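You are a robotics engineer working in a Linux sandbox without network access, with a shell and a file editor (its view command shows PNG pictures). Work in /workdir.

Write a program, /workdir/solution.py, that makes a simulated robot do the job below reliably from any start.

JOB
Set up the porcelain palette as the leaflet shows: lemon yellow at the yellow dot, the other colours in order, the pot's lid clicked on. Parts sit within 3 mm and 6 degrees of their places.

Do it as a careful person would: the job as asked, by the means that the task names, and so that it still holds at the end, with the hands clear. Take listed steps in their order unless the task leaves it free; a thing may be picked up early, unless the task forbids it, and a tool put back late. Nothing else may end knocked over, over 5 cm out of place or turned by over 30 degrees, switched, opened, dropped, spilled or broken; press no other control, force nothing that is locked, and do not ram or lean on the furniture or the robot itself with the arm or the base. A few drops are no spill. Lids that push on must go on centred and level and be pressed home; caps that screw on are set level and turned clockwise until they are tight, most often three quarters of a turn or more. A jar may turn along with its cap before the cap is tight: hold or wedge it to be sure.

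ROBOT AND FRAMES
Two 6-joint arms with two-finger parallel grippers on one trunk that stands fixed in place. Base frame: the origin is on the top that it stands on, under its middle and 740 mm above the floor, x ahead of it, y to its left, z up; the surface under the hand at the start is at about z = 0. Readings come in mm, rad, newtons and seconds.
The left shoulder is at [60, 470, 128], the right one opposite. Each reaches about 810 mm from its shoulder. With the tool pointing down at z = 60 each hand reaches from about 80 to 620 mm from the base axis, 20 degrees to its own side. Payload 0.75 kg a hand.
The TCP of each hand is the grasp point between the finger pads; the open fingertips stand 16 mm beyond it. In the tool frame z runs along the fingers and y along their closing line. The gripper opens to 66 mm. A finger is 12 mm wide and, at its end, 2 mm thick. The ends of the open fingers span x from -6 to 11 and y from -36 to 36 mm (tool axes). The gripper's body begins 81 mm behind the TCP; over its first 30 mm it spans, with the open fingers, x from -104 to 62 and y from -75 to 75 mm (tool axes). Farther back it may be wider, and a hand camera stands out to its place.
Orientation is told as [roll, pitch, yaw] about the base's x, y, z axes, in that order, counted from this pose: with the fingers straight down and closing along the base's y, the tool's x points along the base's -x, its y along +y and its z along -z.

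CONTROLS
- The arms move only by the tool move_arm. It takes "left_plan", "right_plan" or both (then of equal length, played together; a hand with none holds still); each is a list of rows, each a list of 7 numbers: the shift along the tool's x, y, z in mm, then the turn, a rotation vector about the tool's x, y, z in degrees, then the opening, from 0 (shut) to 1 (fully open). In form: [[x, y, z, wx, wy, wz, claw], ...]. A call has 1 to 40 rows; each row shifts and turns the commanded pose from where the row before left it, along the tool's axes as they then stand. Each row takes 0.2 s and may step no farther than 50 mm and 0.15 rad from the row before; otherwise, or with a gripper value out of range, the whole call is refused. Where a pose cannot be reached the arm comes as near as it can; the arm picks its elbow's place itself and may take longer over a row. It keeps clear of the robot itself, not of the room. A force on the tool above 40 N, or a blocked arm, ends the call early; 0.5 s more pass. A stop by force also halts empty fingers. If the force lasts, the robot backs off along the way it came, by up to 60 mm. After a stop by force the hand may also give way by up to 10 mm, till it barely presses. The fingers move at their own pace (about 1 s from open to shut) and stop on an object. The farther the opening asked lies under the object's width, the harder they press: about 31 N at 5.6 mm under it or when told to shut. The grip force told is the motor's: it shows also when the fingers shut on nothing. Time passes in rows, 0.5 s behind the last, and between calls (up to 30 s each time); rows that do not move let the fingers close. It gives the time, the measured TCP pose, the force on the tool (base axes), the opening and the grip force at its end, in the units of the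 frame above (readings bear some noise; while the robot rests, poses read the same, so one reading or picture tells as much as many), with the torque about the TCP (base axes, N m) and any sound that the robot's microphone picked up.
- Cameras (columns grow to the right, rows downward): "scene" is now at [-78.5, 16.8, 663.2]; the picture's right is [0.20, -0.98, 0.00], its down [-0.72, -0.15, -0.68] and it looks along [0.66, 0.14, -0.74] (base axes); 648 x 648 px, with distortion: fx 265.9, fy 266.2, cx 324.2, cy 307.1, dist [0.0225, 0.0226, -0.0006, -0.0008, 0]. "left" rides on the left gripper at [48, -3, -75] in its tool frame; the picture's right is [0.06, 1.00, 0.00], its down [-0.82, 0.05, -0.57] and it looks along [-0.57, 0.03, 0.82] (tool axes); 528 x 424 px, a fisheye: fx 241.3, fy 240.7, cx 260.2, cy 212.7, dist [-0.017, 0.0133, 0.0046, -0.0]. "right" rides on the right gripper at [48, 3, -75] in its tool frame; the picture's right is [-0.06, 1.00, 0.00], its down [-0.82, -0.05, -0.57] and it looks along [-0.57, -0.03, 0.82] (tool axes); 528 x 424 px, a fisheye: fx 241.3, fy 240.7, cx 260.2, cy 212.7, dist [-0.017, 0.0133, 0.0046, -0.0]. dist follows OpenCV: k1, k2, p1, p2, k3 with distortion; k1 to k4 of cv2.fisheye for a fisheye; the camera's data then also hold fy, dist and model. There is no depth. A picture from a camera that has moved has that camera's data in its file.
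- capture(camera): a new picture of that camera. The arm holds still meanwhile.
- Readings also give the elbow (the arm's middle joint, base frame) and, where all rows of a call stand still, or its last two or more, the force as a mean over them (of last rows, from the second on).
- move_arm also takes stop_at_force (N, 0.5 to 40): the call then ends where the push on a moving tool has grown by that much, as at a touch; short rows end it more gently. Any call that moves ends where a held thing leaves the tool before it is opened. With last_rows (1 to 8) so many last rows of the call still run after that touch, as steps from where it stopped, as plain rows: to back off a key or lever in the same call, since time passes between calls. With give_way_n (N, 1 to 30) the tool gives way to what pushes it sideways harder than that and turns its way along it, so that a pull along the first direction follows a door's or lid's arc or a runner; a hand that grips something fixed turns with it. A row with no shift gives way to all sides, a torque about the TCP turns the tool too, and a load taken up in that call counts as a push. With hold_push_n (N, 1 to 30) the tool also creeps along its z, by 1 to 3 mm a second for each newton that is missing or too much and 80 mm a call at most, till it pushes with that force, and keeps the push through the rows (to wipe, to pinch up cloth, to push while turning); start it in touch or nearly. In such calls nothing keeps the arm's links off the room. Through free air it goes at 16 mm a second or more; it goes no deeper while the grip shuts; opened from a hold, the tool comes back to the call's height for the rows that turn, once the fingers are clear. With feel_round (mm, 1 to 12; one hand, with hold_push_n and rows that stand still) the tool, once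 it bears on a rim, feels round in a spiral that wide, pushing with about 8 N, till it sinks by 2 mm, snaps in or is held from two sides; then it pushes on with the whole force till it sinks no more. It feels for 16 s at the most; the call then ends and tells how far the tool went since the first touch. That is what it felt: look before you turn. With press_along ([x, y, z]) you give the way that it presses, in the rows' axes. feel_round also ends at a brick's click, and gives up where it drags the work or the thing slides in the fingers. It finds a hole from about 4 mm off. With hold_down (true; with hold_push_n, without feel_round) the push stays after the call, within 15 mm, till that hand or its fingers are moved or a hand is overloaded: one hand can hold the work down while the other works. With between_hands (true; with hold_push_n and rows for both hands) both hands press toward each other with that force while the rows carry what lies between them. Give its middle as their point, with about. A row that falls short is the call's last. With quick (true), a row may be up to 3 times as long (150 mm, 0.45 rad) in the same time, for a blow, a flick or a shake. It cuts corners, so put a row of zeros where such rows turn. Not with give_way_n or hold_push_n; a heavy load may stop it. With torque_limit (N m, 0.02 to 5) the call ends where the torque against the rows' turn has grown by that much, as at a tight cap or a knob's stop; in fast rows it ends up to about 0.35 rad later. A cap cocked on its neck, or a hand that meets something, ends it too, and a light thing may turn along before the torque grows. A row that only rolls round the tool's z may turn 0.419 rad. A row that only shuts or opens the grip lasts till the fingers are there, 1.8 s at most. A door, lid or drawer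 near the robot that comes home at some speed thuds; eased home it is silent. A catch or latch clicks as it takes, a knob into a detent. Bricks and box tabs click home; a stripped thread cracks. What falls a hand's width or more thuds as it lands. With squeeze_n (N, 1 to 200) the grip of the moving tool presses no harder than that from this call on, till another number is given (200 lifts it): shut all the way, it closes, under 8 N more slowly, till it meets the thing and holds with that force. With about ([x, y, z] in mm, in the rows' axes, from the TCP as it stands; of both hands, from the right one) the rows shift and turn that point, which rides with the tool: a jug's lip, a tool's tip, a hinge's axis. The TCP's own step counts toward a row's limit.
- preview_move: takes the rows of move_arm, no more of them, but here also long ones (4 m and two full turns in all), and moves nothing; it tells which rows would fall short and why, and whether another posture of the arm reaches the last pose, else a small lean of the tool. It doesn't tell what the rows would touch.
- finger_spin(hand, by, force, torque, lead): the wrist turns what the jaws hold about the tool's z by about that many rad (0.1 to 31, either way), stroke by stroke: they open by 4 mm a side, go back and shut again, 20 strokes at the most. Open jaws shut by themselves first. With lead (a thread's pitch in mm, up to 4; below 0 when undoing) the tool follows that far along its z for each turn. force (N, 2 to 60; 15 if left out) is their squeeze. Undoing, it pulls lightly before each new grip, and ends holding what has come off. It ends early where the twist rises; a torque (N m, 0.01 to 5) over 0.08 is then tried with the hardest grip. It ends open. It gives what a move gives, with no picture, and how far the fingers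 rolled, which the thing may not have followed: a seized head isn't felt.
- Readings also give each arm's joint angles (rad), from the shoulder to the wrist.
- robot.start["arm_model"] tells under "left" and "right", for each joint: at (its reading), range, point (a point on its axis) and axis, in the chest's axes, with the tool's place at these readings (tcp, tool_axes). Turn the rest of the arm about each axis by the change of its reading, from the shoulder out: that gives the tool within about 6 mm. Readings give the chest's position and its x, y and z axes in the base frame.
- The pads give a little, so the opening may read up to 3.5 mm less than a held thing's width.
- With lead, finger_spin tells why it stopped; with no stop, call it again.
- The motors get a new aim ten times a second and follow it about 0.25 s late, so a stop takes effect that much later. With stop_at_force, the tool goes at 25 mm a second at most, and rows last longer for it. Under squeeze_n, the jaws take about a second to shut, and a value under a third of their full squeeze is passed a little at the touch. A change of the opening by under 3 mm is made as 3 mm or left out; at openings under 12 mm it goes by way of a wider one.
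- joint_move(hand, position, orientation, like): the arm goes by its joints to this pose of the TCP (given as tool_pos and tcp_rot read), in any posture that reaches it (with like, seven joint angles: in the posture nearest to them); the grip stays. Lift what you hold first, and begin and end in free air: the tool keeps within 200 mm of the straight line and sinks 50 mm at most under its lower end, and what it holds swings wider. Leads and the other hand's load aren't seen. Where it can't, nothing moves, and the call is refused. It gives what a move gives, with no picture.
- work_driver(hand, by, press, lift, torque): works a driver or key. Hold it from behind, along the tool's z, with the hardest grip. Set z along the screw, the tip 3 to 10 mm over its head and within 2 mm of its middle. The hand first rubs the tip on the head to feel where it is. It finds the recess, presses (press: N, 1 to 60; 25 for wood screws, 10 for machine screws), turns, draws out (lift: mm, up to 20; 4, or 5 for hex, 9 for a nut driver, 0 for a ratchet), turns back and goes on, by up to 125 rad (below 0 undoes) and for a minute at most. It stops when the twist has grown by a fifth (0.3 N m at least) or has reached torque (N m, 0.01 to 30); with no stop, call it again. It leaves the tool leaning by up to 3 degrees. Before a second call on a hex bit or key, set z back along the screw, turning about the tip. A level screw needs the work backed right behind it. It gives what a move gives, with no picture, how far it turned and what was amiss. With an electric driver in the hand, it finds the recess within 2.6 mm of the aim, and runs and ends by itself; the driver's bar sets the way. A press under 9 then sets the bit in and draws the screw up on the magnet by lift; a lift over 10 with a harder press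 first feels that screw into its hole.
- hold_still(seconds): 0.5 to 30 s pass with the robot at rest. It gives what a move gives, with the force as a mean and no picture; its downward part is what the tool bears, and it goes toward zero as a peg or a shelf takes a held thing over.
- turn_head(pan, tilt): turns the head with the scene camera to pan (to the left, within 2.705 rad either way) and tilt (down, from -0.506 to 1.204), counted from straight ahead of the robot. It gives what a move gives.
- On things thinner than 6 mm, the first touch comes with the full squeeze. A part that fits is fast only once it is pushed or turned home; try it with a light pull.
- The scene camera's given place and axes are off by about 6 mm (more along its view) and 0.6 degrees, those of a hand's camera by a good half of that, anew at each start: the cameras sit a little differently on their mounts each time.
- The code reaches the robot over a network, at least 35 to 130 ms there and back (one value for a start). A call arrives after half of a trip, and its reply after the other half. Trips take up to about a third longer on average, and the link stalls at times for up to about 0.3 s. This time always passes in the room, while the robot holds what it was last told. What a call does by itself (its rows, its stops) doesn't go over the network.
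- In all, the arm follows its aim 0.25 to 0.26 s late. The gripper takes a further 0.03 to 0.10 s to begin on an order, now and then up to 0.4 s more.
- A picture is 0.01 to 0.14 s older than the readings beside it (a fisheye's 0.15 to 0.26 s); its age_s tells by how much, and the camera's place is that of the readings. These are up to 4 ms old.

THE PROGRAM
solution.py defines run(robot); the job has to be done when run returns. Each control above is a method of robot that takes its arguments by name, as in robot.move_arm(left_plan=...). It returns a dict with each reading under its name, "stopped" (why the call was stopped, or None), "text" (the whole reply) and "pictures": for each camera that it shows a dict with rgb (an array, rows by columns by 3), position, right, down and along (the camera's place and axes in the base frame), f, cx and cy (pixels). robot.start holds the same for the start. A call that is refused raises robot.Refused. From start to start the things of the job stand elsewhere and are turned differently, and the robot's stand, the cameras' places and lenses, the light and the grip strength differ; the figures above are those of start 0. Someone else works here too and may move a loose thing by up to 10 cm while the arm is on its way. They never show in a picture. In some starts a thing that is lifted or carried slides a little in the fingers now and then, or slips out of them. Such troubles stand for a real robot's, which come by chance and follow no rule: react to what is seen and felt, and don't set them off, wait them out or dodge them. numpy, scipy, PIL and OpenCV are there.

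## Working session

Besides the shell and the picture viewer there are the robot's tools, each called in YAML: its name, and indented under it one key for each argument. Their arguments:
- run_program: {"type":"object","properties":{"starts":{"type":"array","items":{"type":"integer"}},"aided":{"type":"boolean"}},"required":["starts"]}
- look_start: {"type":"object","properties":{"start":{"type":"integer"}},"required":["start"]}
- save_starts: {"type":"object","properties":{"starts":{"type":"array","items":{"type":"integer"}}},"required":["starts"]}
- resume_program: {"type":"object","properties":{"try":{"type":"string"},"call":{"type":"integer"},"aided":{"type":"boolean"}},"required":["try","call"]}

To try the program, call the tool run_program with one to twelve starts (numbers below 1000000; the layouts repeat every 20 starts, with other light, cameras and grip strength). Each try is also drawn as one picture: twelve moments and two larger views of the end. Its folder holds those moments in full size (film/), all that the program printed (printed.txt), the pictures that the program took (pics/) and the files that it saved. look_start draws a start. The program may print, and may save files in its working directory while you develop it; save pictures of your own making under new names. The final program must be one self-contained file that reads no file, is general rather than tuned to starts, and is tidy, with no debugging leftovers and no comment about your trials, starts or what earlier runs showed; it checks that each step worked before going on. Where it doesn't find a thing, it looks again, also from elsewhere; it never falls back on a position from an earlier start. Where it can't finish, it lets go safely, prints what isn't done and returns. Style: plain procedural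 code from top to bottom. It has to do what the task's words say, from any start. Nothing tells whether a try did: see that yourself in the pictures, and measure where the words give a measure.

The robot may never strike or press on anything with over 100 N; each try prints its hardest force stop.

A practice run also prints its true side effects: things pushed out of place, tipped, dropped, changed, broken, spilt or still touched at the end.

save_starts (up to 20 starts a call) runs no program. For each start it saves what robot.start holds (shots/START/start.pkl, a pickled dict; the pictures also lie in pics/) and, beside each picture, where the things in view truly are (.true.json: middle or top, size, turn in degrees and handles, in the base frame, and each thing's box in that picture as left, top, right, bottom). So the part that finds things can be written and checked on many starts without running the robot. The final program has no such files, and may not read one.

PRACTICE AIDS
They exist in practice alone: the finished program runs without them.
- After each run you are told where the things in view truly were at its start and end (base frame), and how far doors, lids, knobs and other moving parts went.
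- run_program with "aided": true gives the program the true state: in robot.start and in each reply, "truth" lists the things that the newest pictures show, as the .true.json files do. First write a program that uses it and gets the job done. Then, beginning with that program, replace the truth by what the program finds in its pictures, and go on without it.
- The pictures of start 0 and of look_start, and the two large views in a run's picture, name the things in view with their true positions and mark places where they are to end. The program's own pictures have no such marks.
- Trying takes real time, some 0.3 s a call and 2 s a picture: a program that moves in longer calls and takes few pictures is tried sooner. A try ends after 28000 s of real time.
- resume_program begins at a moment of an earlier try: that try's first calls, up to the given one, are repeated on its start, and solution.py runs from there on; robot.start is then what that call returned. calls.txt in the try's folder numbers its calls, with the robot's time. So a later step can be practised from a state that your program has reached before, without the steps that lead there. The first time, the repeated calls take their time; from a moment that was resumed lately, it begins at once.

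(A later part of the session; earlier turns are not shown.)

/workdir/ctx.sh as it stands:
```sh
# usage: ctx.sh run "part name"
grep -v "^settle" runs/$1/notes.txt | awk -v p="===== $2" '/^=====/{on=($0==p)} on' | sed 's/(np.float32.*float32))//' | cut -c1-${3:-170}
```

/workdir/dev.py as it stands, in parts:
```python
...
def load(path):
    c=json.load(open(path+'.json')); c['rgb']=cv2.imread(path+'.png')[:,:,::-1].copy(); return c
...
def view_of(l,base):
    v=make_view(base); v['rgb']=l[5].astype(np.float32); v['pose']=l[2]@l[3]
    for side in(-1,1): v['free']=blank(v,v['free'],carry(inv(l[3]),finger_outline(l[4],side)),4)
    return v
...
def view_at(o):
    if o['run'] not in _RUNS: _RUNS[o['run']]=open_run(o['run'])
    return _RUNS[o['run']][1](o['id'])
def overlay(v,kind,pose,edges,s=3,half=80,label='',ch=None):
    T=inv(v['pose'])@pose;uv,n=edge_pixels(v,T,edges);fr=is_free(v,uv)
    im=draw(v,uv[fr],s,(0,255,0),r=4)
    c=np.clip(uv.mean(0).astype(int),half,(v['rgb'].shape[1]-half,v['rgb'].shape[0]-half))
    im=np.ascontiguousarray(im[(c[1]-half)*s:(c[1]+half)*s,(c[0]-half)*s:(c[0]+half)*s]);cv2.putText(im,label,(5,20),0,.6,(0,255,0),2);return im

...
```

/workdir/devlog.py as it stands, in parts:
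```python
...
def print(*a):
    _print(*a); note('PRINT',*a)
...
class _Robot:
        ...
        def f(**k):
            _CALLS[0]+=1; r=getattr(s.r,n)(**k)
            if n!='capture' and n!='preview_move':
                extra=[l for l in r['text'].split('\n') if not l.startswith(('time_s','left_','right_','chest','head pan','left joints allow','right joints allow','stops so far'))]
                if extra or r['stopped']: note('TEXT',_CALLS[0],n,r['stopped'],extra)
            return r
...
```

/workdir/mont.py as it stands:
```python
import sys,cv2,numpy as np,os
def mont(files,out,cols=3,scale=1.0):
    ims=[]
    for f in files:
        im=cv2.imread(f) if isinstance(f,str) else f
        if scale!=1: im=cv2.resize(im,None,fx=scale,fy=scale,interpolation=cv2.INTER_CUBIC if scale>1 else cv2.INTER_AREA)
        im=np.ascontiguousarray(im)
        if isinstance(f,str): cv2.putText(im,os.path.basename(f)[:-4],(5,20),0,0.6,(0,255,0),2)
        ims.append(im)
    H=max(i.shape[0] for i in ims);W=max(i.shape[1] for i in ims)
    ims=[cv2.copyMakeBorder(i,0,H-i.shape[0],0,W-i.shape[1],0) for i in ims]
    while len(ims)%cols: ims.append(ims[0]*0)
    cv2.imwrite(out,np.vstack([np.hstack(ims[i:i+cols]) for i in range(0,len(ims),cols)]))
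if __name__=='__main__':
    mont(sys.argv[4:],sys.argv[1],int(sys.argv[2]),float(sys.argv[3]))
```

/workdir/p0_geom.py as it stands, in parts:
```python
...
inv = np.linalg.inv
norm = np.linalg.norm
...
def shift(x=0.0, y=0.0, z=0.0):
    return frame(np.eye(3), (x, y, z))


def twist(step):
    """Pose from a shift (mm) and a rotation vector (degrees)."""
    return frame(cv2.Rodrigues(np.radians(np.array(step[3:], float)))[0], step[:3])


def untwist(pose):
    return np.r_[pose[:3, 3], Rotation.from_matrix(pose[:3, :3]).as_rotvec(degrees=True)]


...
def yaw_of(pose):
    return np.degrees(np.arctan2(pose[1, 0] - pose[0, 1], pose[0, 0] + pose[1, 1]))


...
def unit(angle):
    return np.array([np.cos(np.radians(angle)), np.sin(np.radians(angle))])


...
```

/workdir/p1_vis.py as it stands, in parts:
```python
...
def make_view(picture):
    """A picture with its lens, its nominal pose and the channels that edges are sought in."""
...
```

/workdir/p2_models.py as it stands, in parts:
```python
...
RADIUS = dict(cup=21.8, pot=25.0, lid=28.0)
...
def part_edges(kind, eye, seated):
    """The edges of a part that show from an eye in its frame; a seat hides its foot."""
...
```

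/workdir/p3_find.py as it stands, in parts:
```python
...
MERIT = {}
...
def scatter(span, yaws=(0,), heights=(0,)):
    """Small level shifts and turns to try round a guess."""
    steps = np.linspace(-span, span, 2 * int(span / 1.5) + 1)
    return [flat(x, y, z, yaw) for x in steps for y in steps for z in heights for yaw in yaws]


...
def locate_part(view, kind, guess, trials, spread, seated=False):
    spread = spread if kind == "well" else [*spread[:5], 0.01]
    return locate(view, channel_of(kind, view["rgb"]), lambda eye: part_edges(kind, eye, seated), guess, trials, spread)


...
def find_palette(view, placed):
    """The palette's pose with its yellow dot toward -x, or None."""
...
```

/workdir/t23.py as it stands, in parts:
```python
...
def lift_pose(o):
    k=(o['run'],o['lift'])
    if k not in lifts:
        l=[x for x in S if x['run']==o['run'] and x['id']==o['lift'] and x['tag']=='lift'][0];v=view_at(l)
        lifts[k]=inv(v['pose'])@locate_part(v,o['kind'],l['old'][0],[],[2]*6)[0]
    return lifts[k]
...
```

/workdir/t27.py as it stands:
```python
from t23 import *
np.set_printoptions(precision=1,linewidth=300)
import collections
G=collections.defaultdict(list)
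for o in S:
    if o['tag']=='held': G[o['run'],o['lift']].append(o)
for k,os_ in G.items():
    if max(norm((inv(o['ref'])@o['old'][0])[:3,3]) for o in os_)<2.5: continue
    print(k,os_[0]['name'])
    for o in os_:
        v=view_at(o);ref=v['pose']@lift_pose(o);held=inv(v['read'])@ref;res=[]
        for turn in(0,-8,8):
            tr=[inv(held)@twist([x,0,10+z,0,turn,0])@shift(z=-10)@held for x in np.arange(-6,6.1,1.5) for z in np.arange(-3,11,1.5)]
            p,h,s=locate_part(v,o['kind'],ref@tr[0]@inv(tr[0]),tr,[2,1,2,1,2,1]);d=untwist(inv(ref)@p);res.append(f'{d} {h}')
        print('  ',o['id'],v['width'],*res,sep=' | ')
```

```bash
cd /workdir && python3 t27.py 2>&1 | cut -c1-200 | head -90
```

```text
('025_start1', 24) ochre
   | 25 | 48.8 | [ 0.1  0.1 -6.4  0.1  0.4 -0.4] 57 | [-1.2 -0.  -3.8  0.2  2.1 -0.6] 51 | [-1.2 -0.  -3.8  0.2  2.1 -0.6] 51
   | 26 | 48.8 | [ 0.   0.  -5.9  0.1  0.2 -0.2] 58 | [ 1.8  0.2 -6.7 -0.2 -5.1 -0.6] 59 | [-2.  -0.4 -4.   0.8  5.4 -0. ] 55
('025_start1', 59) rose
   | 60 | 48.8 | [-0.1  0.3 -2.9 -0.1 -1.1  0.3] 58 | [-4.4  1.  -5.9 -0.5  2.   0.4] 57 | [ 0.8  0.1 -2.2  0.  -1.6  0.2] 56
   | 61 | 48.8 | [ 0.6  0.1 -2.4  0.  -1.6  0.2] 61 | [ 0.6  0.1 -2.4  0.  -1.6  0.2] 61 | [ 0.6  0.1 -2.4  0.  -1.6  0.2] 61
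   | 62 | 48.8 | [ 0.9  0.2 -2.2  0.1 -1.7 -0.1] 66 | [ 0.8  0.2 -2.3  0.  -1.6 -0. ] 64 | [ 0.8  0.2 -2.3  0.  -1.6 -0. ] 64
   | 63 | 48.8 | [ 2.1 -0.3 -0.6  0.3 -0.9 -0. ] 73 | [-2.9  0.6 -4.  -0.2  2.6  0.3] 68 | [ 1.2 -1.7  2.8  0.3  4.4  0.3] 54
('025_start1', 126) slate grey
   | 127 | 49.1 | [0.  0.  0.1 0.1 0.3 0.1] 55 | [ 2.7  0.3 -1.1 -0.2 -6.9 -0.2] 55 | [-0.1  0.1  0.3  0.1  0.4  0.1] 53
   | 128 | 49.1 | [-0.   0.2  0.3  0.   0.1  0.2] 55 | [ 2.6 -0.   1.1 -0.2 -7.5  0. ] 60 | [-3.  -0.3  4.3  0.4  6.7  0.2] 56
   | 129 | 49.1 | [-0.3 -0.   0.7 -0.1  0.7  0.2] 66 | [-0.2  0.   0.5 -0.1  0.5  0.1] 64 | [-0.2  0.   0.5 -0.1  0.5  0.1] 64
   | 130 | 49.1 | [-0.3  0.1  0.6 -0.   0.6  0.1] 67 | [-0.2  0.   0.3 -0.   0.4  0.1] 65 | [-0.2  0.   0.3 -0.   0.4  0.1] 65
   | 131 | 49.1 | [-0.2  0.1  0.3 -0.   0.8  0.2] 73 | [-0.2  0.1  0.1 -0.1  0.7  0.1] 71 | [-0.2  0.1  0.1 -0.1  0.7  0.1] 71
('025_start1', 147) cup 1
   | 148 | 41.8 | [0.1 0.4 0.7 1.1 1.  0. ] 49 | [0.1 0.4 0.7 1.1 1.  0. ] 49 | [0.1 0.4 0.7 1.1 1.  0. ] 49
   | 149 | 41.8 | [ 0.5  0.5  0.4  1.   0.5 -0. ] 51 | [-0.2  0.6  0.8  1.3  1.   0. ] 50 | [-0.2  0.6  0.8  1.3  1.   0. ] 50
   | 150 | 41.8 | [-0.4  0.2  0.7  0.5  1.6  0. ] 47 | [-0.4  0.2  0.7  0.5  1.6  0. ] 47 | [-0.4  0.2  0.7  0.5  1.6  0. ] 47
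('025_start1', 157) cup 1
   | 158 | 41.6 | [-0.3 -0.  -0.5 -0.5 -0.2  0. ] 54 | [-0.3 -0.  -0.5 -0.5 -0.2  0. ] 54 | [-0.3 -0.  -0.5 -0.5 -0.2  0. ] 54
   | 159 | 41.6 | [-1.   0.1 -0.2 -0.3  0.4 -0. ] 56 | [-0.1  0.  -0.6 -0.4 -0.8  0.1] 61 | [-1.   0.  -0.2 -0.3  0.4 -0. ] 54
   | 160 | 41.6 | [ 0.5  0.2 -1.9 -0.5  0.9  0. ] 51 | [ 0.5  0.4 -1.2 -0.1 -0.8  0.1] 45 | [-2.3  0.   0.3 -0.3  2.  -0.1] 49
   | 161 | 41.6 | [-2.2  0.2  0.5 -0.3  2.  -0. ] 50 | [-2.2  0.2  0.5 -0.3  2.  -0. ] 50 | [-2.2  0.2  0.5 -0.3  2.  -0. ] 50
('025_start2', 25) orange
   | 26 | 48.9 | [-1.1 -0.2 -6.  -0.1  0.9  0.2] 83 | [-1.1 -0.2 -6.  -0.1  0.9  0.2] 83 | [-1.1 -0.2 -6.  -0.1  0.9  0.2] 83
   | 27 | 48.9 | [-1.  -0.2 -6.4 -0.   0.7  0.2] 80 | [-1.1 -0.1 -6.  -0.1  0.9  0.2] 76 | [-1.1 -0.1 -6.  -0.1  0.9  0.2] 76
   | 28 | 48.9 | [-1.  -0.1 -6.3 -0.   0.4  0.2] 83 | [-1.1 -0.2 -5.9 -0.1  0.7  0.2] 78 | [-1.1 -0.2 -5.9 -0.1  0.7  0.2] 78
   | 29 | 48.9 | [-0.7 -0.2 -6.5  0.   0.2  0.2] 88 | [-0.9 -0.1 -6.1 -0.   0.6  0.1] 82 | [-0.9 -0.1 -6.1 -0.   0.6  0.1] 82
('025_start2', 37) scarlet
   | 38 | 49.1 | [-0.2  0.  -0.3 -0.  -0.3  0. ] 59 | [-0.2  0.  -0.3 -0.  -0.3  0. ] 59 | [-0.2  0.  -0.3 -0.  -0.3  0. ] 59
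   | 39 | 49.1 | [ 0.2  0.   0.1  0.2 -0.5  0. ] 65 | [-0.1  0.  -0.2  0.1 -0.1  0.1] 64 | [-0.1  0.  -0.2  0.1 -0.1  0.1] 64
   | 40 | 49.1 | [ 0.1 -0.  -0.1  0.  -0.1  0.1] 70 | [ 0.1 -0.  -0.1  0.  -0.1  0.1] 70 | [ 0.1 -0.  -0.1  0.  -0.1  0.1] 70
   | 41 | 49.1 | [-0.  -0.  -0.2 -0.  -0.1  0. ] 71 | [-0.  -0.  -0.2 -0.  -0.1  0. ] 71 | [-0.  -0.  -0.2 -0.  -0.1  0. ] 71
   | 42 | 49.1 | [-0.  -0.  -0.1  0.   0.  -0. ] 76 | [-0.  -0.  -0.1  0.   0.  -0. ] 76 | [-0.  -0.  -0.1  0.   0.  -0. ] 76
('025_start2', 47) rose
   | 48 | 48.9 | [-0.7  0.  -6.   0.1  1.7 -0.1] 53 | [ 4.7  0.5 -7.3  0.2 -8.1 -1.2] 52 | [-7.4 -0.9  1.2  0.2  8.1  0.3] 48
   | 49 | 48.9 | [-2.4 -0.5 -4.  -0.1  3.3  0. ] 52 | [ 3.8  0.3 -7.2 -0.  -6.5 -1.2] 53 | [-5.1 -1.1 -1.4  0.5  6.5  0.6] 47
   | 50 | 48.9 | [ 0.9  0.5 -7.7  0.3  0.2 -0.4] 65 | [  3.7   1.  -10.1  -0.3  -3.5  -1.1] 60 | [-3.1 -0.7 -3.5  0.7  4.4  0.5] 62
   | 51 | 48.9 | [ 0.4  0.3 -7.  -0.3  2.6 -0.3] 57 | [-1.3 -1.4 -1.2 -0.3  0.7 -0.5] 53 | [-3.6 -0.8 -2.8  0.2  6.8  0.6] 60
   | 52 | 48.9 | [-0.2  0.3 -6.7 -0.1  3.7 -0.1] 61 | [ 4.   0.4 -7.6 -0.2 -4.  -1.1] 53 | [-2.3 -0.2 -4.8  0.4  6.2  0.4] 56
   | 53 | 48.9 | [ 0.1  0.3 -6.9 -0.   3.3 -0.2] 66 | [ 4.5  0.4 -7.9 -0.  -4.6 -1.1] 49 | [-3.6 -0.7 -3.2  0.3  7.2  0.6] 60
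   | 54 | 48.9 | [ 0.6  0.5 -7.6 -0.   3.  -0.2] 62 | [-0.9 -1.1 -2.4 -0.1  1.2 -0.5] 51 | [-4.7 -1.  -1.8 -0.   8.1  0.6] 58
   | 55 | 48.9 | [ 0.1  0.4 -7.4 -0.5  5.5 -0.2] 60 | [ 7.3  0.8 -9.2  0.4 -6.8 -1.3] 47 | [-1.   0.3 -6.5 -0.1  7.   0.1] 61
   | 56 | 48.9 | [ 1.1  0.4 -7.5 -1.   3.8 -0.7] 61 | [-0.5 -0.7 -2.6 -0.2  2.4 -0.2] 41 | [-4.  -0.9 -2.7 -0.2  9.5  0.5] 59
   | 57 | 48.9 | [ 1.   0.3 -7.4 -0.9  4.  -0.6] 62 | [ 6.   0.2 -8.2  0.  -4.8 -1.1] 44 | [-4.1 -0.9 -2.6 -0.3  9.5  0.5] 59
   | 58 | 48.9 | [ 2.6  0.2 -6.8  0.   1.  -0.6] 46 | [ 7.8  0.1 -7.6  0.4 -8.4 -1.3] 43 | [-2.9 -0.6 -3.9 -0.5  9.   0.4] 60
('025_start2', 209) pot
   | 210 | 48.3 | [ 0.5  0.1 -0.1  0.1 -0.2  0. ] 47 | [ 0.5  0.1 -0.1  0.1 -0.2  0. ] 47 | [ 0.5  0.1 -0.1  0.1 -0.2  0. ] 47
   | 211 | 48.3 | [ 0.5  0.3 -0.   0.5 -0.4 -0. ] 52 | [ 0.3  0.3  0.2  0.6 -0.3  0. ] 50 | [ 0.3  0.3  0.2  0.6 -0.3  0. ] 50
   | 212 | 48.3 | [ 0.1  0.   0.4  0.1 -0.1  0. ] 48 | [ 0.1  0.1  0.3  0.2 -0.1  0. ] 47 | [ 0.1  0.1  0.3  0.2 -0.1  0. ] 47
   | 213 | 48.3 | [ 1.  -0.4 -0.  -0.4 -0.7  0. ] 37 | [ 9.4 -0.2 -4.8  0.1 -6.6 -0. ] 33 | [-2.5 -0.9  1.9 -0.6  1.8 -0. ] 32
('025_start3', 29) orange
   | 30 | 49.2 | [-0.   0.2  0.1  0.2 -0.  -0. ] 57 | [-0.   0.2  0.1  0.2 -0.  -0. ] 57 | [-0.   0.2  0.1  0.2 -0.  -0. ] 57
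   | 31 | 49.2 | [ 0.1  0.2  0.2  0.  -0.2 -0. ] 54 | [-2.2  0.7 -1.7 -0.5  2.8  0.4] 56 | [ 0.1  0.2  0.2  0.  -0.2 -0. ] 54
   | 32 | 49.2 | [ 0.2  0.3  0.2  0.1 -0.2 -0. ] 62 | [ 0.2  0.3  0.2  0.1 -0.2 -0. ] 62 | [ 0.2  0.3  0.2  0.1 -0.2 -0. ] 62
   | 33 | 49.2 | [ 0.5  0.2  0.6  0.2 -0.4 -0. ] 62 | [-3.1  0.9 -2.5 -0.7  3.9  0.3] 64 | [ 0.1  0.3  0.2  0.1 -0.  -0. ] 61
   | 34 | 49.2 | [-0.1  0.3 -0.1  0.  -0.2 -0.1] 72 | [ 0.2  0.3  0.1  0.1 -0.5 -0.1] 71 | [ 0.2  0.3  0.1  0.1 -0.5 -0.1] 71
('025_start3', 99) sap green
   | 100 | 48.9 | [ 3.  -1.  -1.9  1.  -0.3 -0.4] 53 | [-4.6  0.3 -7.2 -0.1  6.2  0.5] 55 | [-4.8  0.5 -4.6 -0.5 -9.3 -0.6] 28
   | 101 | 48.9 | [ 1.7 -0.9 -3.1  0.5  0.5 -0.5] 50 | [-3.8  0.2 -6.8  0.2  5.5  0.2] 52 | [-1.1  0.2 -4.6  1.2 -7.6  0.7] 35
   | 102 | 48.9 | [ 2.2 -1.1 -2.4  0.7  0.4 -0.7] 60 | [-4.5  0.2 -6.7  0.1  6.9  0.5] 63 | [ 1.  -0.9 -3.2  0.7  1.5 -0.6] 58
   | 103 | 48.9 | [ 1.2 -0.9 -2.9  0.8  1.7 -0.7] 67 | [-4.4  0.2 -6.8  0.2  7.1  0.3] 70 | [ 1.8 -0.1 -2.1  1.7 -5.7  0.9] 41
   | 104 | 48.9 | [ 1.4 -0.9 -2.8  0.9  1.8 -0.6] 65 | [-4.3  0.2 -6.6  0.3  7.1  0.2] 68 | [-0.4  0.3 -3.6  1.7 -5.2  0.6] 40
   | 105 | 48.9 | [ 1.3 -0.8 -2.6  0.9  2.2 -0.5] 58 | [-4.4  0.2 -6.4  0.2  7.6  0.2] 63 | [ 1.3 -0.8 -2.6  0.9  2.2 -0.5] 58
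   | 106 | 48.9 | [ 1.3 -0.9 -2.6  0.9  2.4 -0.5] 58 | [-5.1  0.3 -6.8  0.3  8.6  0.2] 65 | [ 1.3 -0.9 -2.6  0.9  2.4 -0.5] 58
   | 107 | 48.9 | [-1.3 -0.5 -4.2  0.9  4.8 -0.4] 69 | [-4.6  0.2 -6.4  0.2  8.3  0.3] 68 | [ 1.7  0.  -1.7  1.9 -5.1  1. ] 43
('025_start3', 112) burnt sienna
   | 113 | 49.2 | [-1.1  0.2  1.8 -0.   2.1 -0.4] 55 | [ 3.2  0.1 -2.2 -0.2 -7.3 -0.1] 54 | [-3.1 -0.4  3.8  0.5  7.1 -0.2] 50
   | 114 | 49.2 | [-1.  -0.1  1.4  0.   2.  -0.1] 61 | [-0.  -0.3 -0.1  0.2  0.6  0.1] 59 | [-2.8 -0.6  3.1  0.7  6.5 -0.1] 61
   | 115 | 49.2 | [-0.6 -0.4  0.5  0.2  1.7  0.1] 72 | [-0.2 -0.3  0.   0.1  0.8  0.1] 71 | [-0.2 -0.3  0.   0.1  0.8  0.1] 71
   | 116 | 49.2 | [-0.3 -0.4  0.2  0.1  1.   0. ] 69 | [-0.3 -0.4  0.2  0.1  1.   0. ] 69 | [-0.3 -0.4  0.2  0.1  1.   0. ] 69
   | 117 | 49.2 | [ 0.3 -0.1 -0.6  0.1 -0.4  0.1] 76 | [-0.1 -0.3 -0.1  0.2  0.8  0.1] 72 | [-0.1 -0.3 -0.1  0.2  0.8  0.1] 72
('025_start4', 5) lemon yellow
   | 6 | 49.2 | [ 1.1  0.   0.8 -0.1 -0.3  0.2] 50 | [-2.8  0.4 -1.1 -0.3  1.6  0.2] 50 | [ 0.   0.1  0.2 -0.1  0.1  0.1] 46
   | 7 | 49.2 | [-1.2  0.3 -0.3 -0.1  0.6  0.1] 49 | [-0.5  0.3  0.1 -0.1  0.3  0.2] 46 | [-0.5  0.3  0.1 -0.1  0.3  0.2] 46
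   | 8 | 49.2 | [-1.   0.4 -0.4 -0.1  0.3  0. ] 47 | [-0.4  0.4 -0.1 -0.2  0.1  0.1] 45 | [-0.4  0.4 -0.1 -0.2  0.1  0.1] 45
   | 9 | 49.2 | [-1.2  0.5 -0.5 -0.2  0.6 -0. ] 51 | [-0.2  0.5 -0.  -0.2  0.2  0.1] 49 | [-0.2  0.5 -0.  -0.2  0.2  0.1] 49
   | 10 | 49.2 | [-0.3  0.4 -0.1 -0.4  0.2  0. ] 48 | [-0.3  0.4 -0.1 -0.4  0.2  0. ] 48 | [-0.3  0.4 -0.1 -0.4  0.2  0. ] 48
   | 11 | 49.2 | [-1.6  0.5 -0.7  0.2  0.6  0. ] 50 | [-0.3  0.7 -0.   0.2  0.2  0.2] 47 | [-0.3  0.7 -0.   0.2  0.2  0.2] 47
('025_start4', 47) scarlet
   | 48 | 49.2 | [-0.3  0.1 -0.4  0.  -0.4  0.1] 72 | [-0.3  0.1 -0.4  0.  -0.4  0.1] 72 | [-0.3  0.1 -0.4  0.  -0.4  0.1] 72
   | 49 | 49.2 | [-0.9  0.2 -0.9 -0.2  0.4  0.3] 76 | [-0.3  0.1 -0.3  0.  -0.3  0.2] 75 | [-0.3  0.1 -0.3  0.  -0.3  0.2] 75
   | 50 | 49.2 | [-0.3  0.  -0.3  0.  -0.2  0.2] 74 | [-0.3  0.  -0.3  0.  -0.2  0.2] 74 | [-0.3  0.  -0.3  0.  -0.2  0.2] 74
   | 51 | 49.2 | [-1.   0.3 -0.8 -0.2  0.9  0.3] 75 | [-0.1  0.1 -0.1  0.1  0.   0.1] 74 | [-0.1  0.1 -0.1  0.1  0.   0.1] 74
('025_start4', 123) slate grey
   | 124 | 49.2 | [ 0.3  0.3 -0.1  0.1 -0.3  0.1] 67 | [-0.2  0.3  0.5  0.1  0.6 -0. ] 64 | [-0.2  0.3  0.5  0.1  0.6 -0. ] 64
   | 125 | 49.2 | [-0.3  0.2  0.8  0.   0.7 -0.1] 65 | [-0.3  0.2  0.8  0.   0.7 -0.1] 65 | [-0.3  0.2  0.8  0.   0.7 -0.1] 65
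   | 126 | 49.2 | [ 0.1  0.1  0.3 -0.  -0.2  0. ] 72 | [-0.3  0.1  0.7  0.   0.5  0. ] 71 | [-0.3  0.1  0.7  0.   0.5  0. ] 71
   | 127 | 49.2 | [ 0.1  0.2  0.1  0.  -0.2 -0. ] 75 | [-0.3  0.2  0.5  0.1  0.6 -0.1] 74 | [-0.3  0.2  0.5  0.1  0.6 -0.1] 74
('025_start4', 141) cup 1
```

```bash
cd /workdir && cat > t33.py <<'EOF'
from dev import *
for n in range(0,40):
    v=make_view(load(f'shots/{n}/pics/000_scene'));T=json.load(open(f'shots/{n}/pics/000_scene.true.json'))
    T=T if isinstance(T,list) else T['things']
    p=find_palette(v,[]);print(n,None if p is None else (p[:2,3]-T[0]['centre'][:2],round(yaw_of(p),1)),T[0].get('turn'),MERIT['pal'])
EOF
python3 t33.py 2>&1 | sed 's/np.float32//g;s/np.float64//g' | cut -c1-170
```

```text
0 (array([-0.48, -1.77]), (0.3)) None ((0.79131424), 903, 0.9709677419354839, array([ 0.53, -0.02, -0.03, -0.02], dtype=float32))
1 (array([ 9.03, -0.41]), (-4.5)) None ((0.87870115), 904, 0.9720430107526882, array([0.49, 0.07, 0.05, 0.07], dtype=float32))
2 (array([ 6.47, -2.2 ]), (-2.4)) None ((0.87213165), 906, 0.9741935483870968, array([ 0.34, -0.06, -0.05, -0.06], dtype=float32))
3 (array([-8.32, -3.56]), (4.7)) None ((0.85700613), 913, 0.9817204301075269, array([0.63, 0.1 , 0.11, 0.11], dtype=float32))
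4 (array([1.03, 0.8 ]), (-0.4)) None ((0.80140007), 909, 0.9774193548387097, array([0.5 , 0.02, 0.01, 0.01], dtype=float32))
5 (array([4.96, 9.46]), (-3.2)) None ((0.86906034), 908, 0.9763440860215054, array([ 0.72, -0.02, -0.02, -0.02], dtype=float32))
6 (array([2.44, 6.2 ]), (4.4)) None ((0.87677044), 908, 0.9763440860215054, array([ 0.6 , -0.07, -0.06, -0.07], dtype=float32))
7 (array([-1.93,  4.73]), (-3.7)) None ((0.8943374), 901, 0.9688172043010753, array([ 0.61, -0.  , -0.  , -0.01], dtype=float32))
8 (array([4.13, 1.9 ]), (1.4)) None ((0.7988148), 906, 0.9741935483870968, array([ 0.6 , -0.03,  0.03,  0.04], dtype=float32))
9 (array([ 5.6 , -1.37]), (-1.1)) None ((0.8219237), 900, 0.967741935483871, array([ 0.58, -0.01, -0.01, -0.01], dtype=float32))
10 (array([8.91, 2.22]), (-1.8)) None ((0.8812106), 907, 0.975268817204301, array([ 0.46, -0.  , -0.  , -0.  ], dtype=float32))
11 (array([-1.09, -2.66]), (-6.0)) None ((0.75929195), 900, 0.967741935483871, array([ 0.68, -0.01, -0.02, -0.02], dtype=float32))
12 (array([-0.53, -9.17]), (-3.1)) None ((0.80740196), 900, 0.967741935483871, array([ 0.55, -0.12, -0.06, -0.12], dtype=float32))
13 (array([  0.78, -14.14]), (-3.0)) None ((0.84630954), 908, 0.9763440860215054, array([ 0.69, -0.01, -0.02, -0.01], dtype=float32))
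14 (array([8.79, 2.98]), (2.4)) None ((0.90934175), 904, 0.9720430107526882, array([0.61, 0.03, 0.05, 0.04], dtype=float32))
15 (array([-1.01, -4.23]), (4.8)) None ((0.8564797), 903, 0.9709677419354839, array([ 0.61, -0.02,  0.  , -0.02], dtype=float32))
16 (array([ 3.25, -2.09]), (5.3)) None ((0.7920059), 917, 0.986021505376344, array([ 0.67, -0.01, -0.01, -0.01], dtype=float32))
17 (array([ -6.13, -11.99]), (4.5)) None ((0.82078964), 886, 0.9800884955752213, array([ 0.68, -0.05, -0.05, -0.06], dtype=float32))
18 (array([-3.07,  8.16]), (-3.2)) None ((0.8909816), 897, 0.964516129032258, array([ 0.61, -0.01, -0.02, -0.02], dtype=float32))
19 (array([8.08, 3.78]), (-1.2)) None ((0.7485302), 906, 0.9741935483870968, array([0.58, 0.08, 0.07, 0.05], dtype=float32))
20 (array([2.53, 3.36]), (-0.2)) None ((0.7963828), 909, 0.9774193548387097, array([ 0.51, -0.09, -0.09, -0.08], dtype=float32))
21 (array([-2.45,  0.01]), (-4.6)) None ((0.8634911), 902, 0.9698924731182795, array([ 0.5 , -0.13, -0.14, -0.14], dtype=float32))
22 (array([-11.09,  -8.57]), (-3.2)) None ((0.9257964), 910, 0.978494623655914, array([ 0.55, -0.06, -0.07, -0.07], dtype=float32))
23 (array([ 9.85, -2.72]), (4.8)) None ((0.8122403), 912, 0.9806451612903225, array([ 0.77, -0.01, -0.02, -0.01], dtype=float32))
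24 (array([-0.54, -1.73]), (-0.3)) None ((0.6881366), 893, 0.9602150537634409, array([0.51, 0.01, 0.01, 0.01], dtype=float32))
25 (array([ 1.34, -3.28]), (-3.0)) None ((0.91580397), 898, 0.9655913978494624, array([ 0.58, -0.03, -0.04, -0.04], dtype=float32))
26 (array([-16.45,  -7.27]), (4.5)) None ((0.8627536), 897, 0.964516129032258, array([ 0.44, -0.08, -0.08, -0.08], dtype=float32))
27 (array([-8.89, -9.63]), (-5.4)) None ((0.80470884), 900, 0.967741935483871, array([0.51, 0.03, 0.03, 0.03], dtype=float32))
28 (array([ 3.64, -3.6 ]), (1.3)) None ((0.850248), 901, 0.9688172043010753, array([ 0.53, -0.02, -0.03, -0.02], dtype=float32))
29 (array([-5.17, -0.26]), (0.2)) None ((0.7843996), 909, 0.9774193548387097, array([ 0.52, -0.11, -0.12, -0.11], dtype=float32))
30 (array([-0.38, -3.7 ]), (-1.9)) None ((0.8504187), 910, 0.978494623655914, array([ 0.72, -0.01, -0.02, -0.02], dtype=float32))
31 (array([ 0.49, -1.28]), (-5.2)) None ((0.6674676), 904, 0.9720430107526882, array([0.68, 0.01, 0.01, 0.02], dtype=float32))
32 (array([10.58, -1.28]), (-3.4)) None ((0.92049986), 913, 0.9817204301075269, array([0.63, 0.03, 0.01, 0.02], dtype=float32))
33 (array([ 4.92, 11.21]), (-1.3)) None ((0.86083126), 902, 0.9698924731182795, array([ 0.42, -0.11, -0.11, -0.1 ], dtype=float32))
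34 (array([-0.64,  2.17]), (2.7)) None ((0.86425704), 906, 0.9741935483870968, array([ 0.63, -0.01, -0.02, -0.01], dtype=float32))
35 (array([-1.38, -0.7 ]), (4.9)) None ((0.826864), 902, 0.9698924731182795, array([ 0.68, -0.  , -0.  , -0.  ], dtype=float32))
36 (array([1.89, 9.78]), (5.9)) None ((0.7527621), 914, 0.9827956989247312, array([ 0.72, -0.03, -0.05, -0.04], dtype=float32))
37 (array([0.81, 9.9 ]), (4.7)) None ((0.77637064), 894, 0.9889380530973452, array([ 0.69, -0.03, -0.03, -0.03], dtype=float32))
38 (array([ 2.05, -6.55]), (-3.1)) None ((0.77400535), 902, 0.9698924731182795, array([ 0.67, -0.09, -0.09, -0.08], dtype=float32))
39 (array([-10.95,   1.33]), (-1.5)) None ((0.8680728), 898, 0.9655913978494624, array([ 0.5 , -0.01, -0.01, -0.  ], dtype=float32))
```

```bash
cd /workdir && cat > t34.py <<'EOF'
from t23 import *
np.set_printoptions(precision=1,linewidth=300)
import collections
G=collections.defaultdict(list)
for o in S:
    if o['tag']=='held': G[o['run'],o['lift']].append(o)
R=[]
for n,(k,os_) in enumerate(G.items()):
    if n%2!=int(sys.argv[1]): continue
    for o in os_[::2]:
        v=view_at(o);ref=v['pose']@lift_pose(o);held=inv(v['read'])@ref
        tr=lambda turns:[inv(held)@twist([x,0,10+z,0,turn,0])@shift(z=-10)@held for x in np.arange(-6,6.1,1.5) for z in np.arange(-3,11,1.5) for turn in turns]
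        F=[locate_part(v,o['kind'],ref,t,s) for t,s in(([],[.02]*6),([],[2]*6),(tr([0]),[2,.5,2,.5,1,.5]),(tr([-12,-8,-4,4,8,12]),[2,.5,2,.5,2,.5]))]
        R.append((k,o['name'],o['id'],v['width'],[f[1] for f in F],F[0][2],[untwist(inv(ref)@f[0]) for f in F]))
pickle.dump(R,open(f'o{sys.argv[1]}.pkl','wb'))
EOF
(python3 t34.py 0 & python3 t34.py 1; wait); cat > t35.py <<'EOF'
import pickle,numpy as np
np.set_printoptions(precision=1,linewidth=300,suppress=True)
R=pickle.load(open('o0.pkl','rb'))+pickle.load(open('o1.pkl','rb'))
r=np.array([max(x[4][1:3])/x[4][0] for x in R]);print(len(R),np.percentile(r,[5,25,50,75,90]))
for x,q in zip(R,r):
    if q>1.2 or x[4][3]>1.3*x[4][0]: print(x[0][0][4:],x[1],x[2],x[3],x[4],round(x[5],2),round(q,2),*[d[[0,2,4]] for d in x[6][1:]])
EOF
python3 t35.py
```

```text
245 [1.  1.  1.1 1.2 2.3]
start0 lemon yellow 6 49.3 [36, 36, 45, 45] 0.42 1.25 [-0.2  0.1  0.4] [3.9 4.6 0.6] [0.9 2.3 7.1]
start0 sap green 96 49.3 [32, 46, 46, 50] 0.38 1.44 [ 0.6 -0.2 -0.1] [ 0.8 -0.4 -0.4] [ 2.6 -1.8 -2.4]
start0 sap green 98 49.3 [33, 45, 47, 51] 0.39 1.42 [ 0.5 -0.1 -0. ] [ 0.9 -0.5 -0.5] [ 5.7 -4.2 -6. ]
start0 cup 1 133 42.8 [55, 65, 67, 66] 0.7 1.22 [-0.5  0.8  0.7] [-0.3  0.7  0.5] [-0.2  0.5  0.1]
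start0 cup 1 135 42.8 [45, 58, 62, 60] 0.57 1.38 [-0.4  0.8  0.6] [-0.1  0.5  0.2] [ 0.1  0.2 -0.3]
start0 cup 1 137 42.8 [50, 63, 63, 64] 0.63 1.26 [-0.6  1.   1. ] [-0.3  0.7  0.6] [-0.6  1.   1. ]
start0 cup 3 152 42.8 [38, 42, 47, 46] 0.49 1.24 [ 0.4 -0.2 -0.7] [ 0.6 -1.4 -0.6] [ 0.4 -0.6 -0.7]
start1 lemon yellow 6 49.3 [27, 35, 35, 33] 0.34 1.3 [ 0.7  0.7 -0.1] [ 1.8  1.4 -1. ] [ 1.3  1.  -0.8]
start1 lemon yellow 8 49.3 [34, 41, 39, 43] 0.43 1.21 [-0.1 -0.  -0.2] [ 0.2  0.2 -0.4] [-5.3 -3.3  3.3]
start1 ochre 25 48.8 [18, 51, 58, 53] 0.21 3.22 [-1.3 -3.3  1.7] [ 0.3 -6.5  0.1] [ 0.6 -6.3 -1.4]
start1 rose 60 48.8 [18, 55, 59, 59] 0.23 3.28 [ 0.7 -2.3 -1.5] [ 0.1 -2.7 -1.1] [ 3.1 -0.5 -3.3]
start1 rose 62 48.8 [16, 64, 64, 66] 0.2 4.0 [ 0.9 -2.3 -1.7] [-2.  -4.4  0.1] [ 0.9 -2.2 -1.7]
start1 ultramarine 78 49.1 [9, 65, 65, 66] 0.11 7.22 [ 0.6 -0.9  0.2] [ 0.6 -0.9  0.4] [-1.3 -2.5  2.6]
start1 ultramarine 80 49.1 [7, 74, 75, 76] 0.08 10.71 [ 0.4 -1.1  0.3] [ 0.2 -1.3  0.6] [-1.  -2.3  2.2]
start1 cup 1 148 41.8 [20, 50, 49, 46] 0.25 2.5 [-0.1  0.8  1.2] [0.9 0.1 0.5] [0.3 0.4 1.4]
start1 cup 1 150 41.8 [26, 42, 48, 46] 0.32 1.85 [-0.3  0.7  1.5] [ 0.9 -0.1  0.4] [-0.3  0.6  1.5]
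start1 cup 1 158 41.6 [23, 54, 52, 51] 0.3 2.35 [-0.3 -0.5 -0.1] [-0.2 -0.6 -0.1] [-0.2 -0.6 -0. ]
start1 cup 1 160 41.6 [19, 48, 51, 51] 0.25 2.68 [-0.9 -0.4  0.7] [ 0.5 -1.8  0.7] [-0.2 -1.6  1.6]
start2 lemon yellow 10 49.1 [32, 38, 42, 40] 0.41 1.31 [0.1 0.6 0.6] [0.6 1.  0. ] [-0.9  0.2  2.1]
start2 orange 26 48.9 [6, 81, 83, 81] 0.06 13.83 [-1.1 -6.   0.7] [-1.  -6.   0.3] [-1.1 -6.   0.7]
start2 orange 28 48.9 [5, 79, 82, 82] 0.05 16.4 [-1.1 -5.9  0.6] [-0.9 -6.2  0.1] [-0.2 -6.4 -2.5]
start2 rose 48 48.9 [11, 25, 53, 53] 0.14 4.82 [ 0.7 -2.7  2.5] [ 0.3 -6.9  0.6] [ 1.6 -8.  -1.1]
start2 rose 50 48.9 [5, 52, 65, 61] 0.06 13.0 [-1.9 -0.8 -0.5] [ 1.  -7.7  0. ] [ 1.5 -8.  -0.9]
start2 rose 52 48.9 [10, 45, 55, 61] 0.12 5.5 [-1.3 -1.4  0.9] [ 1.1 -7.4  1.8] [-0.5 -6.7  4.3]
start2 rose 54 48.9 [10, 49, 56, 61] 0.12 5.6 [-1.2 -2.   1.2] [ 1.1 -7.6  2. ] [-0.4 -6.8  4.2]
start2 rose 56 48.9 [8, 51, 45, 60] 0.1 6.38 [-0.9 -2.3  2.7] [ 3.9 -9.8  0.9] [-0.7 -6.   6.1]
start2 rose 58 48.9 [9, 50, 45, 60] 0.11 5.56 [-0.6 -2.1  2.7] [ 3.7 -7.8  0.1] [-1.2 -5.4  7.2]
start2 cup 4 199 42.8 [34, 39, 38, 45] 0.47 1.15 [ 0.1  1.  -0.1] [ 0.   0.9 -0.1] [-0.   1.1  0.1]
start2 lid 223 55.0 [21, 31, 31, 32] 0.5 1.48 [ 0.4  0.2 -0.5] [ 0.5  0.2 -0.2] [ 0.4  0.2 -0.5]
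start3 cup 2 153 42.3 [46, 55, 56, 56] 0.61 1.22 [-0.2 -0.3  0.2] [-0.1 -0.4  0. ] [-0.1 -0.2  0.1]
start3 cup 4 171 42.9 [39, 49, 48, 48] 0.49 1.26 [ 0.4 -0.3 -0.7] [ 0.1 -0.1 -0.5] [ 2.3 -1.8 -2.9]
start3 cup 4 175 42.9 [37, 36, 46, 42] 0.46 1.24 [-2.3  1.2  3.5] [0.1 0.1 0.8] [ 8.5 -6.1 -4.2]
start4 rose 61 49.2 [43, 56, 55, 57] 0.52 1.3 [ 0.2  0.1 -0.9] [-1.5 -1.   0.3] [ 3.   2.2 -2.7]
start4 cup 1 146 42.4 [41, 55, 50, 58] 0.52 1.34 [ 0.1  1.1 -2.4] [-0.8  1.5 -1.3] [ 0.5  0.9 -2.9]
start4 cup 1 148 42.4 [30, 51, 47, 54] 0.38 1.7 [ 0.1  0.9 -2.4] [ 0.6  0.1 -1.8] [ 0.5  1.4 -4.2]
start4 cup 1 150 42.4 [22, 47, 39, 51] 0.28 2.14 [ 0.9  1.4 -3.9] [ 0.5  1.3 -1.3] [ 1.4  1.4 -4.9]
start4 cup 1 152 42.4 [25, 45, 40, 48] 0.32 1.8 [ 1.1  1.2 -4.6] [-1.9  3.9 -0.2] [ 1.2  2.3 -6.8]
start4 cup 1 154 42.4 [21, 44, 40, 47] 0.27 2.1 [ 1.1  1.7 -4.8] [-2.2  4.6 -0.1] [ 1.   2.4 -5.9]
start4 cup 1 156 42.4 [19, 44, 39, 45] 0.24 2.32 [ 1.6  1.7 -6.3] [-2.3  5.1 -0.6] [ 1.9  2.5 -8.4]
start4 cup 1 158 42.4 [19, 38, 44, 48] 0.24 2.32 [ 1.6  1.6 -6.5] [-2.3  5.2 -0.5] [ 1.7  2.8 -8.9]
start4 cup 1 160 42.4 [12, 38, 42, 48] 0.15 3.5 [ 1.6  0.6 -3.9] [-2.2  5.7 -0.9] [ 2.1  3.  -8.9]
start4 cup 1 162 42.4 [16, 33, 38, 47] 0.2 2.38 [ 1.7  0.5 -4.2] [ 1.1  1.5 -0. ] [ 2.3  3.2 -9.8]
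start4 cup 3 181 42.8 [51, 63, 62, 62] 0.65 1.24 [-0.2  0.9  1. ] [-0.1  0.8  0.6] [-0.2  0.8  1. ]
start4 cup 3 183 42.8 [43, 51, 52, 52] 0.55 1.21 [-0.1  0.5  0.7] [-0.1  0.5  0.3] [-0.1  0.5  0.7]
start0 violet 67 49.3 [37, 56, 60, 59] 0.43 1.62 [-0.  -0.1  0.9] [ 0.1 -0.2  0.6] [ 0.5 -0.4 -0.1]
start0 burnt sienna 105 49.3 [38, 49, 46, 54] 0.44 1.29 [-0.1  0.6  0.5] [0.2 0.1 0.1] [  4.3  -1.4 -11. ]
start0 cup 4 166 42.8 [28, 59, 57, 59] 0.39 2.11 [-0.4  1.1  2.3] [-0.2  1.2  1.4] [-0.4  1.2  2.4]
start0 cup 4 168 42.5 [47, 62, 60, 60] 0.67 1.32 [ 0.9  1.9 -1.9] [0.  0.9 0.2] [0.  0.9 0.2]
start0 lid 185 54.7 [10, 23, 21, 26] 0.25 2.3 [-0.2  0.9 -2.3] [-0.4  1.5 -0.7] [-0.1  0.7 -2.8]
start0 lid 187 54.7 [10, 24, 23, 27] 0.25 2.4 [-0.1  0.6 -2.4] [-0.2  0.9 -1.1] [ 0.5 -0.4 -4.7]
start1 cup 1 154 41.6 [31, 50, 52, 50] 0.39 1.68 [-0.8  0.8  1. ] [-1.   1.2  0.6] [-1.   1.2  0.7]
start1 cup 2 167 41.8 [23, 44, 46, 50] 0.3 2.0 [-0.7  1.6  0.8] [ 0.2 -2.1 -1.1] [ 0.7 -2.3 -2.8]
start1 cup 2 169 41.8 [29, 48, 47, 51] 0.38 1.66 [-0.7  1.3  0.5] [-0.6  1.4  0.4] [-0.3  1.2 -3. ]
start2 burnt sienna 120 49.1 [36, 51, 55, 51] 0.43 1.53 [-0.7  2.3  0.4] [-0.5  1.7  0.2] [-2.5  4.3  4.5]
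start2 cup 1 169 42.4 [29, 47, 47, 46] 0.4 1.62 [ 0.3  2.2 -0.5] [ 0.2  1.8 -0.2] [ 0.3  1.9 -0.6]
start2 cup 1 171 42.0 [21, 38, 41, 48] 0.3 1.95 [-0.3  1.9 -0.6] [-0.5  1.9 -0.3] [0.  2.3 0.4]
start2 cup 1 173 41.8 [16, 44, 43, 51] 0.23 2.75 [ 0.1  1.9 -0.1] [-0.2  2.1 -0.2] [-0.1  1.9  0.4]
start2 cup 3 189 42.8 [44, 58, 56, 59] 0.56 1.32 [-0.6  1.   0.6] [-0.5  1.   0.4] [-0.8  1.1  1.3]
start3 lemon yellow 6 49.2 [38, 48, 42, 42] 0.45 1.26 [0.2 0.6 0.4] [ 1.   1.8 -0.5] [ 0.   2.5 10.7]
start3 rose 52 49.2 [43, 52, 53, 52] 0.51 1.23 [-0.6  0.2  1.2] [-0.3 -0.2  0.5] [-0.6  0.2  1.4]
start3 rose 54 49.2 [58, 73, 74, 72] 0.68 1.28 [-0.2 -0.4  0.4] [ 0.  -0.6 -0.1] [-0.2 -0.3  0.4]
start3 rose 56 49.2 [58, 70, 73, 71] 0.68 1.26 [-0.1 -0.4  0.3] [-0.  -0.5  0. ] [-0.1 -0.3  0.2]
start3 sap green 100 48.9 [15, 26, 45, 53] 0.19 3.0 [ 0.2 -0.7 -0.3] [ 1.4 -3.3  0.7] [-4.1 -6.9  5.6]
start3 sap green 102 48.9 [14, 59, 59, 63] 0.17 4.21 [ 1.4 -2.8  0.8] [ 1.4 -3.   1.1] [-4.6 -6.8  6.9]
start3 sap green 104 48.9 [21, 32, 61, 68] 0.26 2.9 [-0.6 -0.   0.4] [ 4.  -0.8  0.2] [-4.3 -6.6  7.1]
start3 sap green 106 48.9 [11, 59, 53, 65] 0.14 5.36 [ 1.6 -2.3  1.8] [ 3.6 -0.9  0.7] [-5.5 -7.   9.2]
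start3 cup 1 147 42.9 [55, 69, 70, 66] 0.71 1.27 [-1.   1.3  1.2] [-0.9  1.3  1. ] [-1.   1.3  1.2]
start3 cup 3 164 42.9 [47, 64, 63, 64] 0.59 1.36 [-0.4  0.7  1.9] [-0.2  0.7  1. ] [-0.4  0.7  1.9]
start4 burnt sienna 110 49.2 [47, 54, 58, 60] 0.57 1.23 [-0.4  1.1  0.6] [-0.4  1.3  0.5] [-2.1  3.3  4.9]
start4 cup 2 169 42.8 [50, 61, 61, 62] 0.64 1.22 [0.2 0.9 0.3] [0.2 0.6 0.1] [ 0.3  1.2 -1.4]
start4 cup 2 173 42.8 [47, 63, 60, 64] 0.6 1.34 [ 0.2  1.  -0.3] [0.1 0.6 0. ] [-0.1 -2.5  0.8]
```

```bash
cd /workdir && cat > t36.py <<'EOF'
from t23 import *
rng=np.random.default_rng(int(sys.argv[1]));R=[]
X=[o for o in S if o['tag']=='seat'][int(sys.argv[1])::2]
for o in X:
    v=view_at(o);k=o['kind']
    for mode in range(4):
        a=rng.uniform(0,360);u=unit(a);span=(50 if abs(u[1])>.7 else 38) if k=='well' else 2*RADIUS[k];t=np.degrees(5.2/span)
        rib=[np.eye(4),twist([*u*rng.uniform(.7,2),2.6,u[1]*t,-u[0]*t,0]),twist([*u*rng.uniform(.7,2),2.6,u[1]*t,-u[0]*t,0]),twist([*u*rng.uniform(.5,2),5.2,0,0,0])][mode]
        seat=o['ref']@inv(rib)
        F=[locate_part(v,k,seat,scatter(1.5),[.7,.7,.4,.3,.3,1],True),locate_part(v,k,seat,scatter(4.5,heights=(0,4,8)),[2]*6,True)]
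        R.append((o['run'],o['id'],k,mode,[f[1] for f in F],[f[2] for f in F],[untwist(inv(seat)@f[0]) for f in F]))
pickle.dump(R,open(f'o{sys.argv[1]}.pkl','wb'))
EOF
(python3 t36.py 0 & python3 t36.py 1; wait); cat > t37.py <<'EOF'
import pickle,numpy as np
from numpy.linalg import norm
np.set_printoptions(precision=2,linewidth=300,suppress=True)
R=pickle.load(open('o0.pkl','rb'))+pickle.load(open('o1.pkl','rb'))
ok=lambda d,z=2.2,a=4:norm(d[:2])<2.5 and d[2]<z and norm(d[3:])<a
for kind in('well','cup','pot','lid'):
  for modes in((0,),(1,2),(3,)):
    X=[x for x in R if x[2]==kind and x[3] in modes]
    r=np.array([x[4][0]/x[4][1] for x in X])
    print(kind,modes,len(X),'ratio',np.percentile(r,[0,5,50,95,100]),'tight share',np.percentile([x[5][0] for x in X],[0,50,100]),'free ok',sum(ok(x[6][1]) for x in X),'tight ok',sum(ok(x[6][0]) for x in X),
      'combo',[sum(ok(x[6][0 if x[4][0]>q*x[4][1] else 1]) for x in X) for q in(.8,.85,.9,.95)],'tight z',np.percentile([x[6][0][2] for x in X],[0,50,100]))
EOF
python3 t37.py
```

```text
well (0,) 63 ratio [0.89 0.91 1.   1.03 1.05] tight share [0.57 0.83 0.94] free ok 63 tight ok 63 combo [np.int64(63), np.int64(63), np.int64(63), np.int64(63)] tight z [-0.36 -0.12  0.24]
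well (1, 2) 126 ratio [0.44 0.54 0.72 0.9  1.06] tight share [0.33 0.59 0.77] free ok 19 tight ok 116 combo [np.int64(33), np.int64(28), np.int64(23), np.int64(21)] tight z [-0.53  0.33  1.03]
well (3,) 63 ratio [0.49 0.58 0.66 0.75 0.79] tight share [0.4  0.56 0.68] free ok 0 tight ok 41 combo [np.int64(0), np.int64(0), np.int64(0), np.int64(0)] tight z [-0.41  0.26  1.  ]
cup (0,) 20 ratio [0.91 0.96 0.99 1.01 1.01] tight share [0.72 0.87 0.95] free ok 20 tight ok 20 combo [np.int64(20), np.int64(20), np.int64(20), np.int64(20)] tight z [-0.7  -0.22  0.35]
cup (1, 2) 40 ratio [0.52 0.63 0.73 0.84 0.98] tight share [0.46 0.59 0.8 ] free ok 16 tight ok 39 combo [np.int64(17), np.int64(16), np.int64(16), np.int64(16)] tight z [-0.2   0.11  0.7 ]
cup (3,) 20 ratio [0.54 0.57 0.67 0.79 0.86] tight share [0.51 0.61 0.69] free ok 0 tight ok 10 combo [np.int64(0), np.int64(0), np.int64(0), np.int64(0)] tight z [-0.15  0.11  1.21]
pot (0,) 5 ratio [0.73 0.73 0.89 0.91 0.92] tight share [0.67 0.84 0.89] free ok 5 tight ok 5 combo [np.int64(5), np.int64(5), np.int64(5), np.int64(5)] tight z [-0.7  -0.66 -0.53]
pot (1, 2) 10 ratio [0.44 0.49 0.65 0.9  0.9 ] tight share [0.42 0.59 0.73] free ok 6 tight ok 7 combo [np.int64(5), np.int64(6), np.int64(6), np.int64(6)] tight z [-0.07  0.02  0.14]
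pot (3,) 5 ratio [0.57 0.58 0.64 0.75 0.77] tight share [0.55 0.59 0.73] free ok 2 tight ok 4 combo [np.int64(2), np.int64(2), np.int64(2), np.int64(2)] tight z [0.29 0.57 0.61]
lid (0,) 13 ratio [0.88 0.92 1.   1.05 1.05] tight share [0.71 0.88 1.  ] free ok 13 tight ok 13 combo [np.int64(13), np.int64(13), np.int64(13), np.int64(13)] tight z [-0.57 -0.25  0.2 ]
lid (1, 2) 26 ratio [0.55 0.67 0.97 1.02 1.06] tight share [0.4  0.83 1.  ] free ok 25 tight ok 24 combo [np.int64(24), np.int64(24), np.int64(24), np.int64(24)] tight z [-0.17  0.14  0.46]
lid (3,) 13 ratio [0.3  0.35 0.94 0.99 1.  ] tight share [0.23 0.88 0.96] free ok 2 tight ok 11 combo [np.int64(8), np.int64(7), np.int64(7), np.int64(5)] tight z [-0.03  0.47  0.92]
```

```bash
cd /workdir && for r in 023_start0 025_start1 025_start2 025_start3 025_start4; do sh ctx.sh $r pot | grep -E "seated|RESULT|height|held" | tail -6; echo; done; cat > t38.py <<'EOF'
from t23 import *
ims=[]
for o in S:
    if o['tag']=='seat' and o['kind']=='pot':
        v=view_at(o);ims.append(overlay(v,'pot',o['ref'],part_edges('pot',(inv(o['ref'])@v['pose'])[:3,3],True),3,90,o['run']))
mont(ims,'v/a.png',3)
EOF
python3 t38.py
```

```text
height 0.33
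height -1.37
height -1.57
held [ 2.   0.2 -0.8  0.3 -2.1 -0. ] [38, 41, 46] 0.59 49.00
seated? [-0.3  0.5 -1.7 -0.  -0.   0.1]
RESULT pot [ 1.4  0.5 -2.8 -0.2 -1.4 -0. ] 64 0.83

height 1.82
height 0.12
height -0.18
held [ 0.3 -0.   0.3  0.2 -0.3 -0. ] [51, 54, 55] 0.78 47.50
seated? [ 0.1 -0.3 -0.1  0.1 -0.1 -0.1]
RESULT pot [ 1.  -0.5 -2.1 -0.4 -1.1 -0. ] 70 0.89

height 3.48
height -0.92
height -1.32
held [-2.5 -1.5  2.1 -1.3  1.7 -0. ] [31, 34, 34] 0.48 48.30
seated? [ 0.1  0.2 -1.4  0.  -0.   0.1]
RESULT pot [ 0.7 -1.5 -1.8 -0.7  0.3 -0. ] 63 0.77

height 1.40
height -1.70
height -1.70
held [ 2.2 -0.2 -0.8 -0.2 -2.3 -0. ] [36, 45, 45] 0.56 48.60
seated? [-0.6  0.7 -1.8  0.1  0.   0.2]
RESULT pot [ 1.8 -0.1 -3.1 -1.1 -2.  -0. ] 61 0.79

height 0.71
height -0.99
height -1.09
held [ 1.9 -0.3 -0.2 -0.2 -2.2  0. ] [29, 48, 50] 0.76 48.80 SLID [ 1.9 -0.3 -0.2 -0.2 -2.2  0. ]
seated? [ 1.1 -0.5 -1.2 -0.1 -2.2  0.3]
RESULT pot [ 1.8  0.3 -2.8 -0.5 -1.5 -0. ] 64 0.82
```

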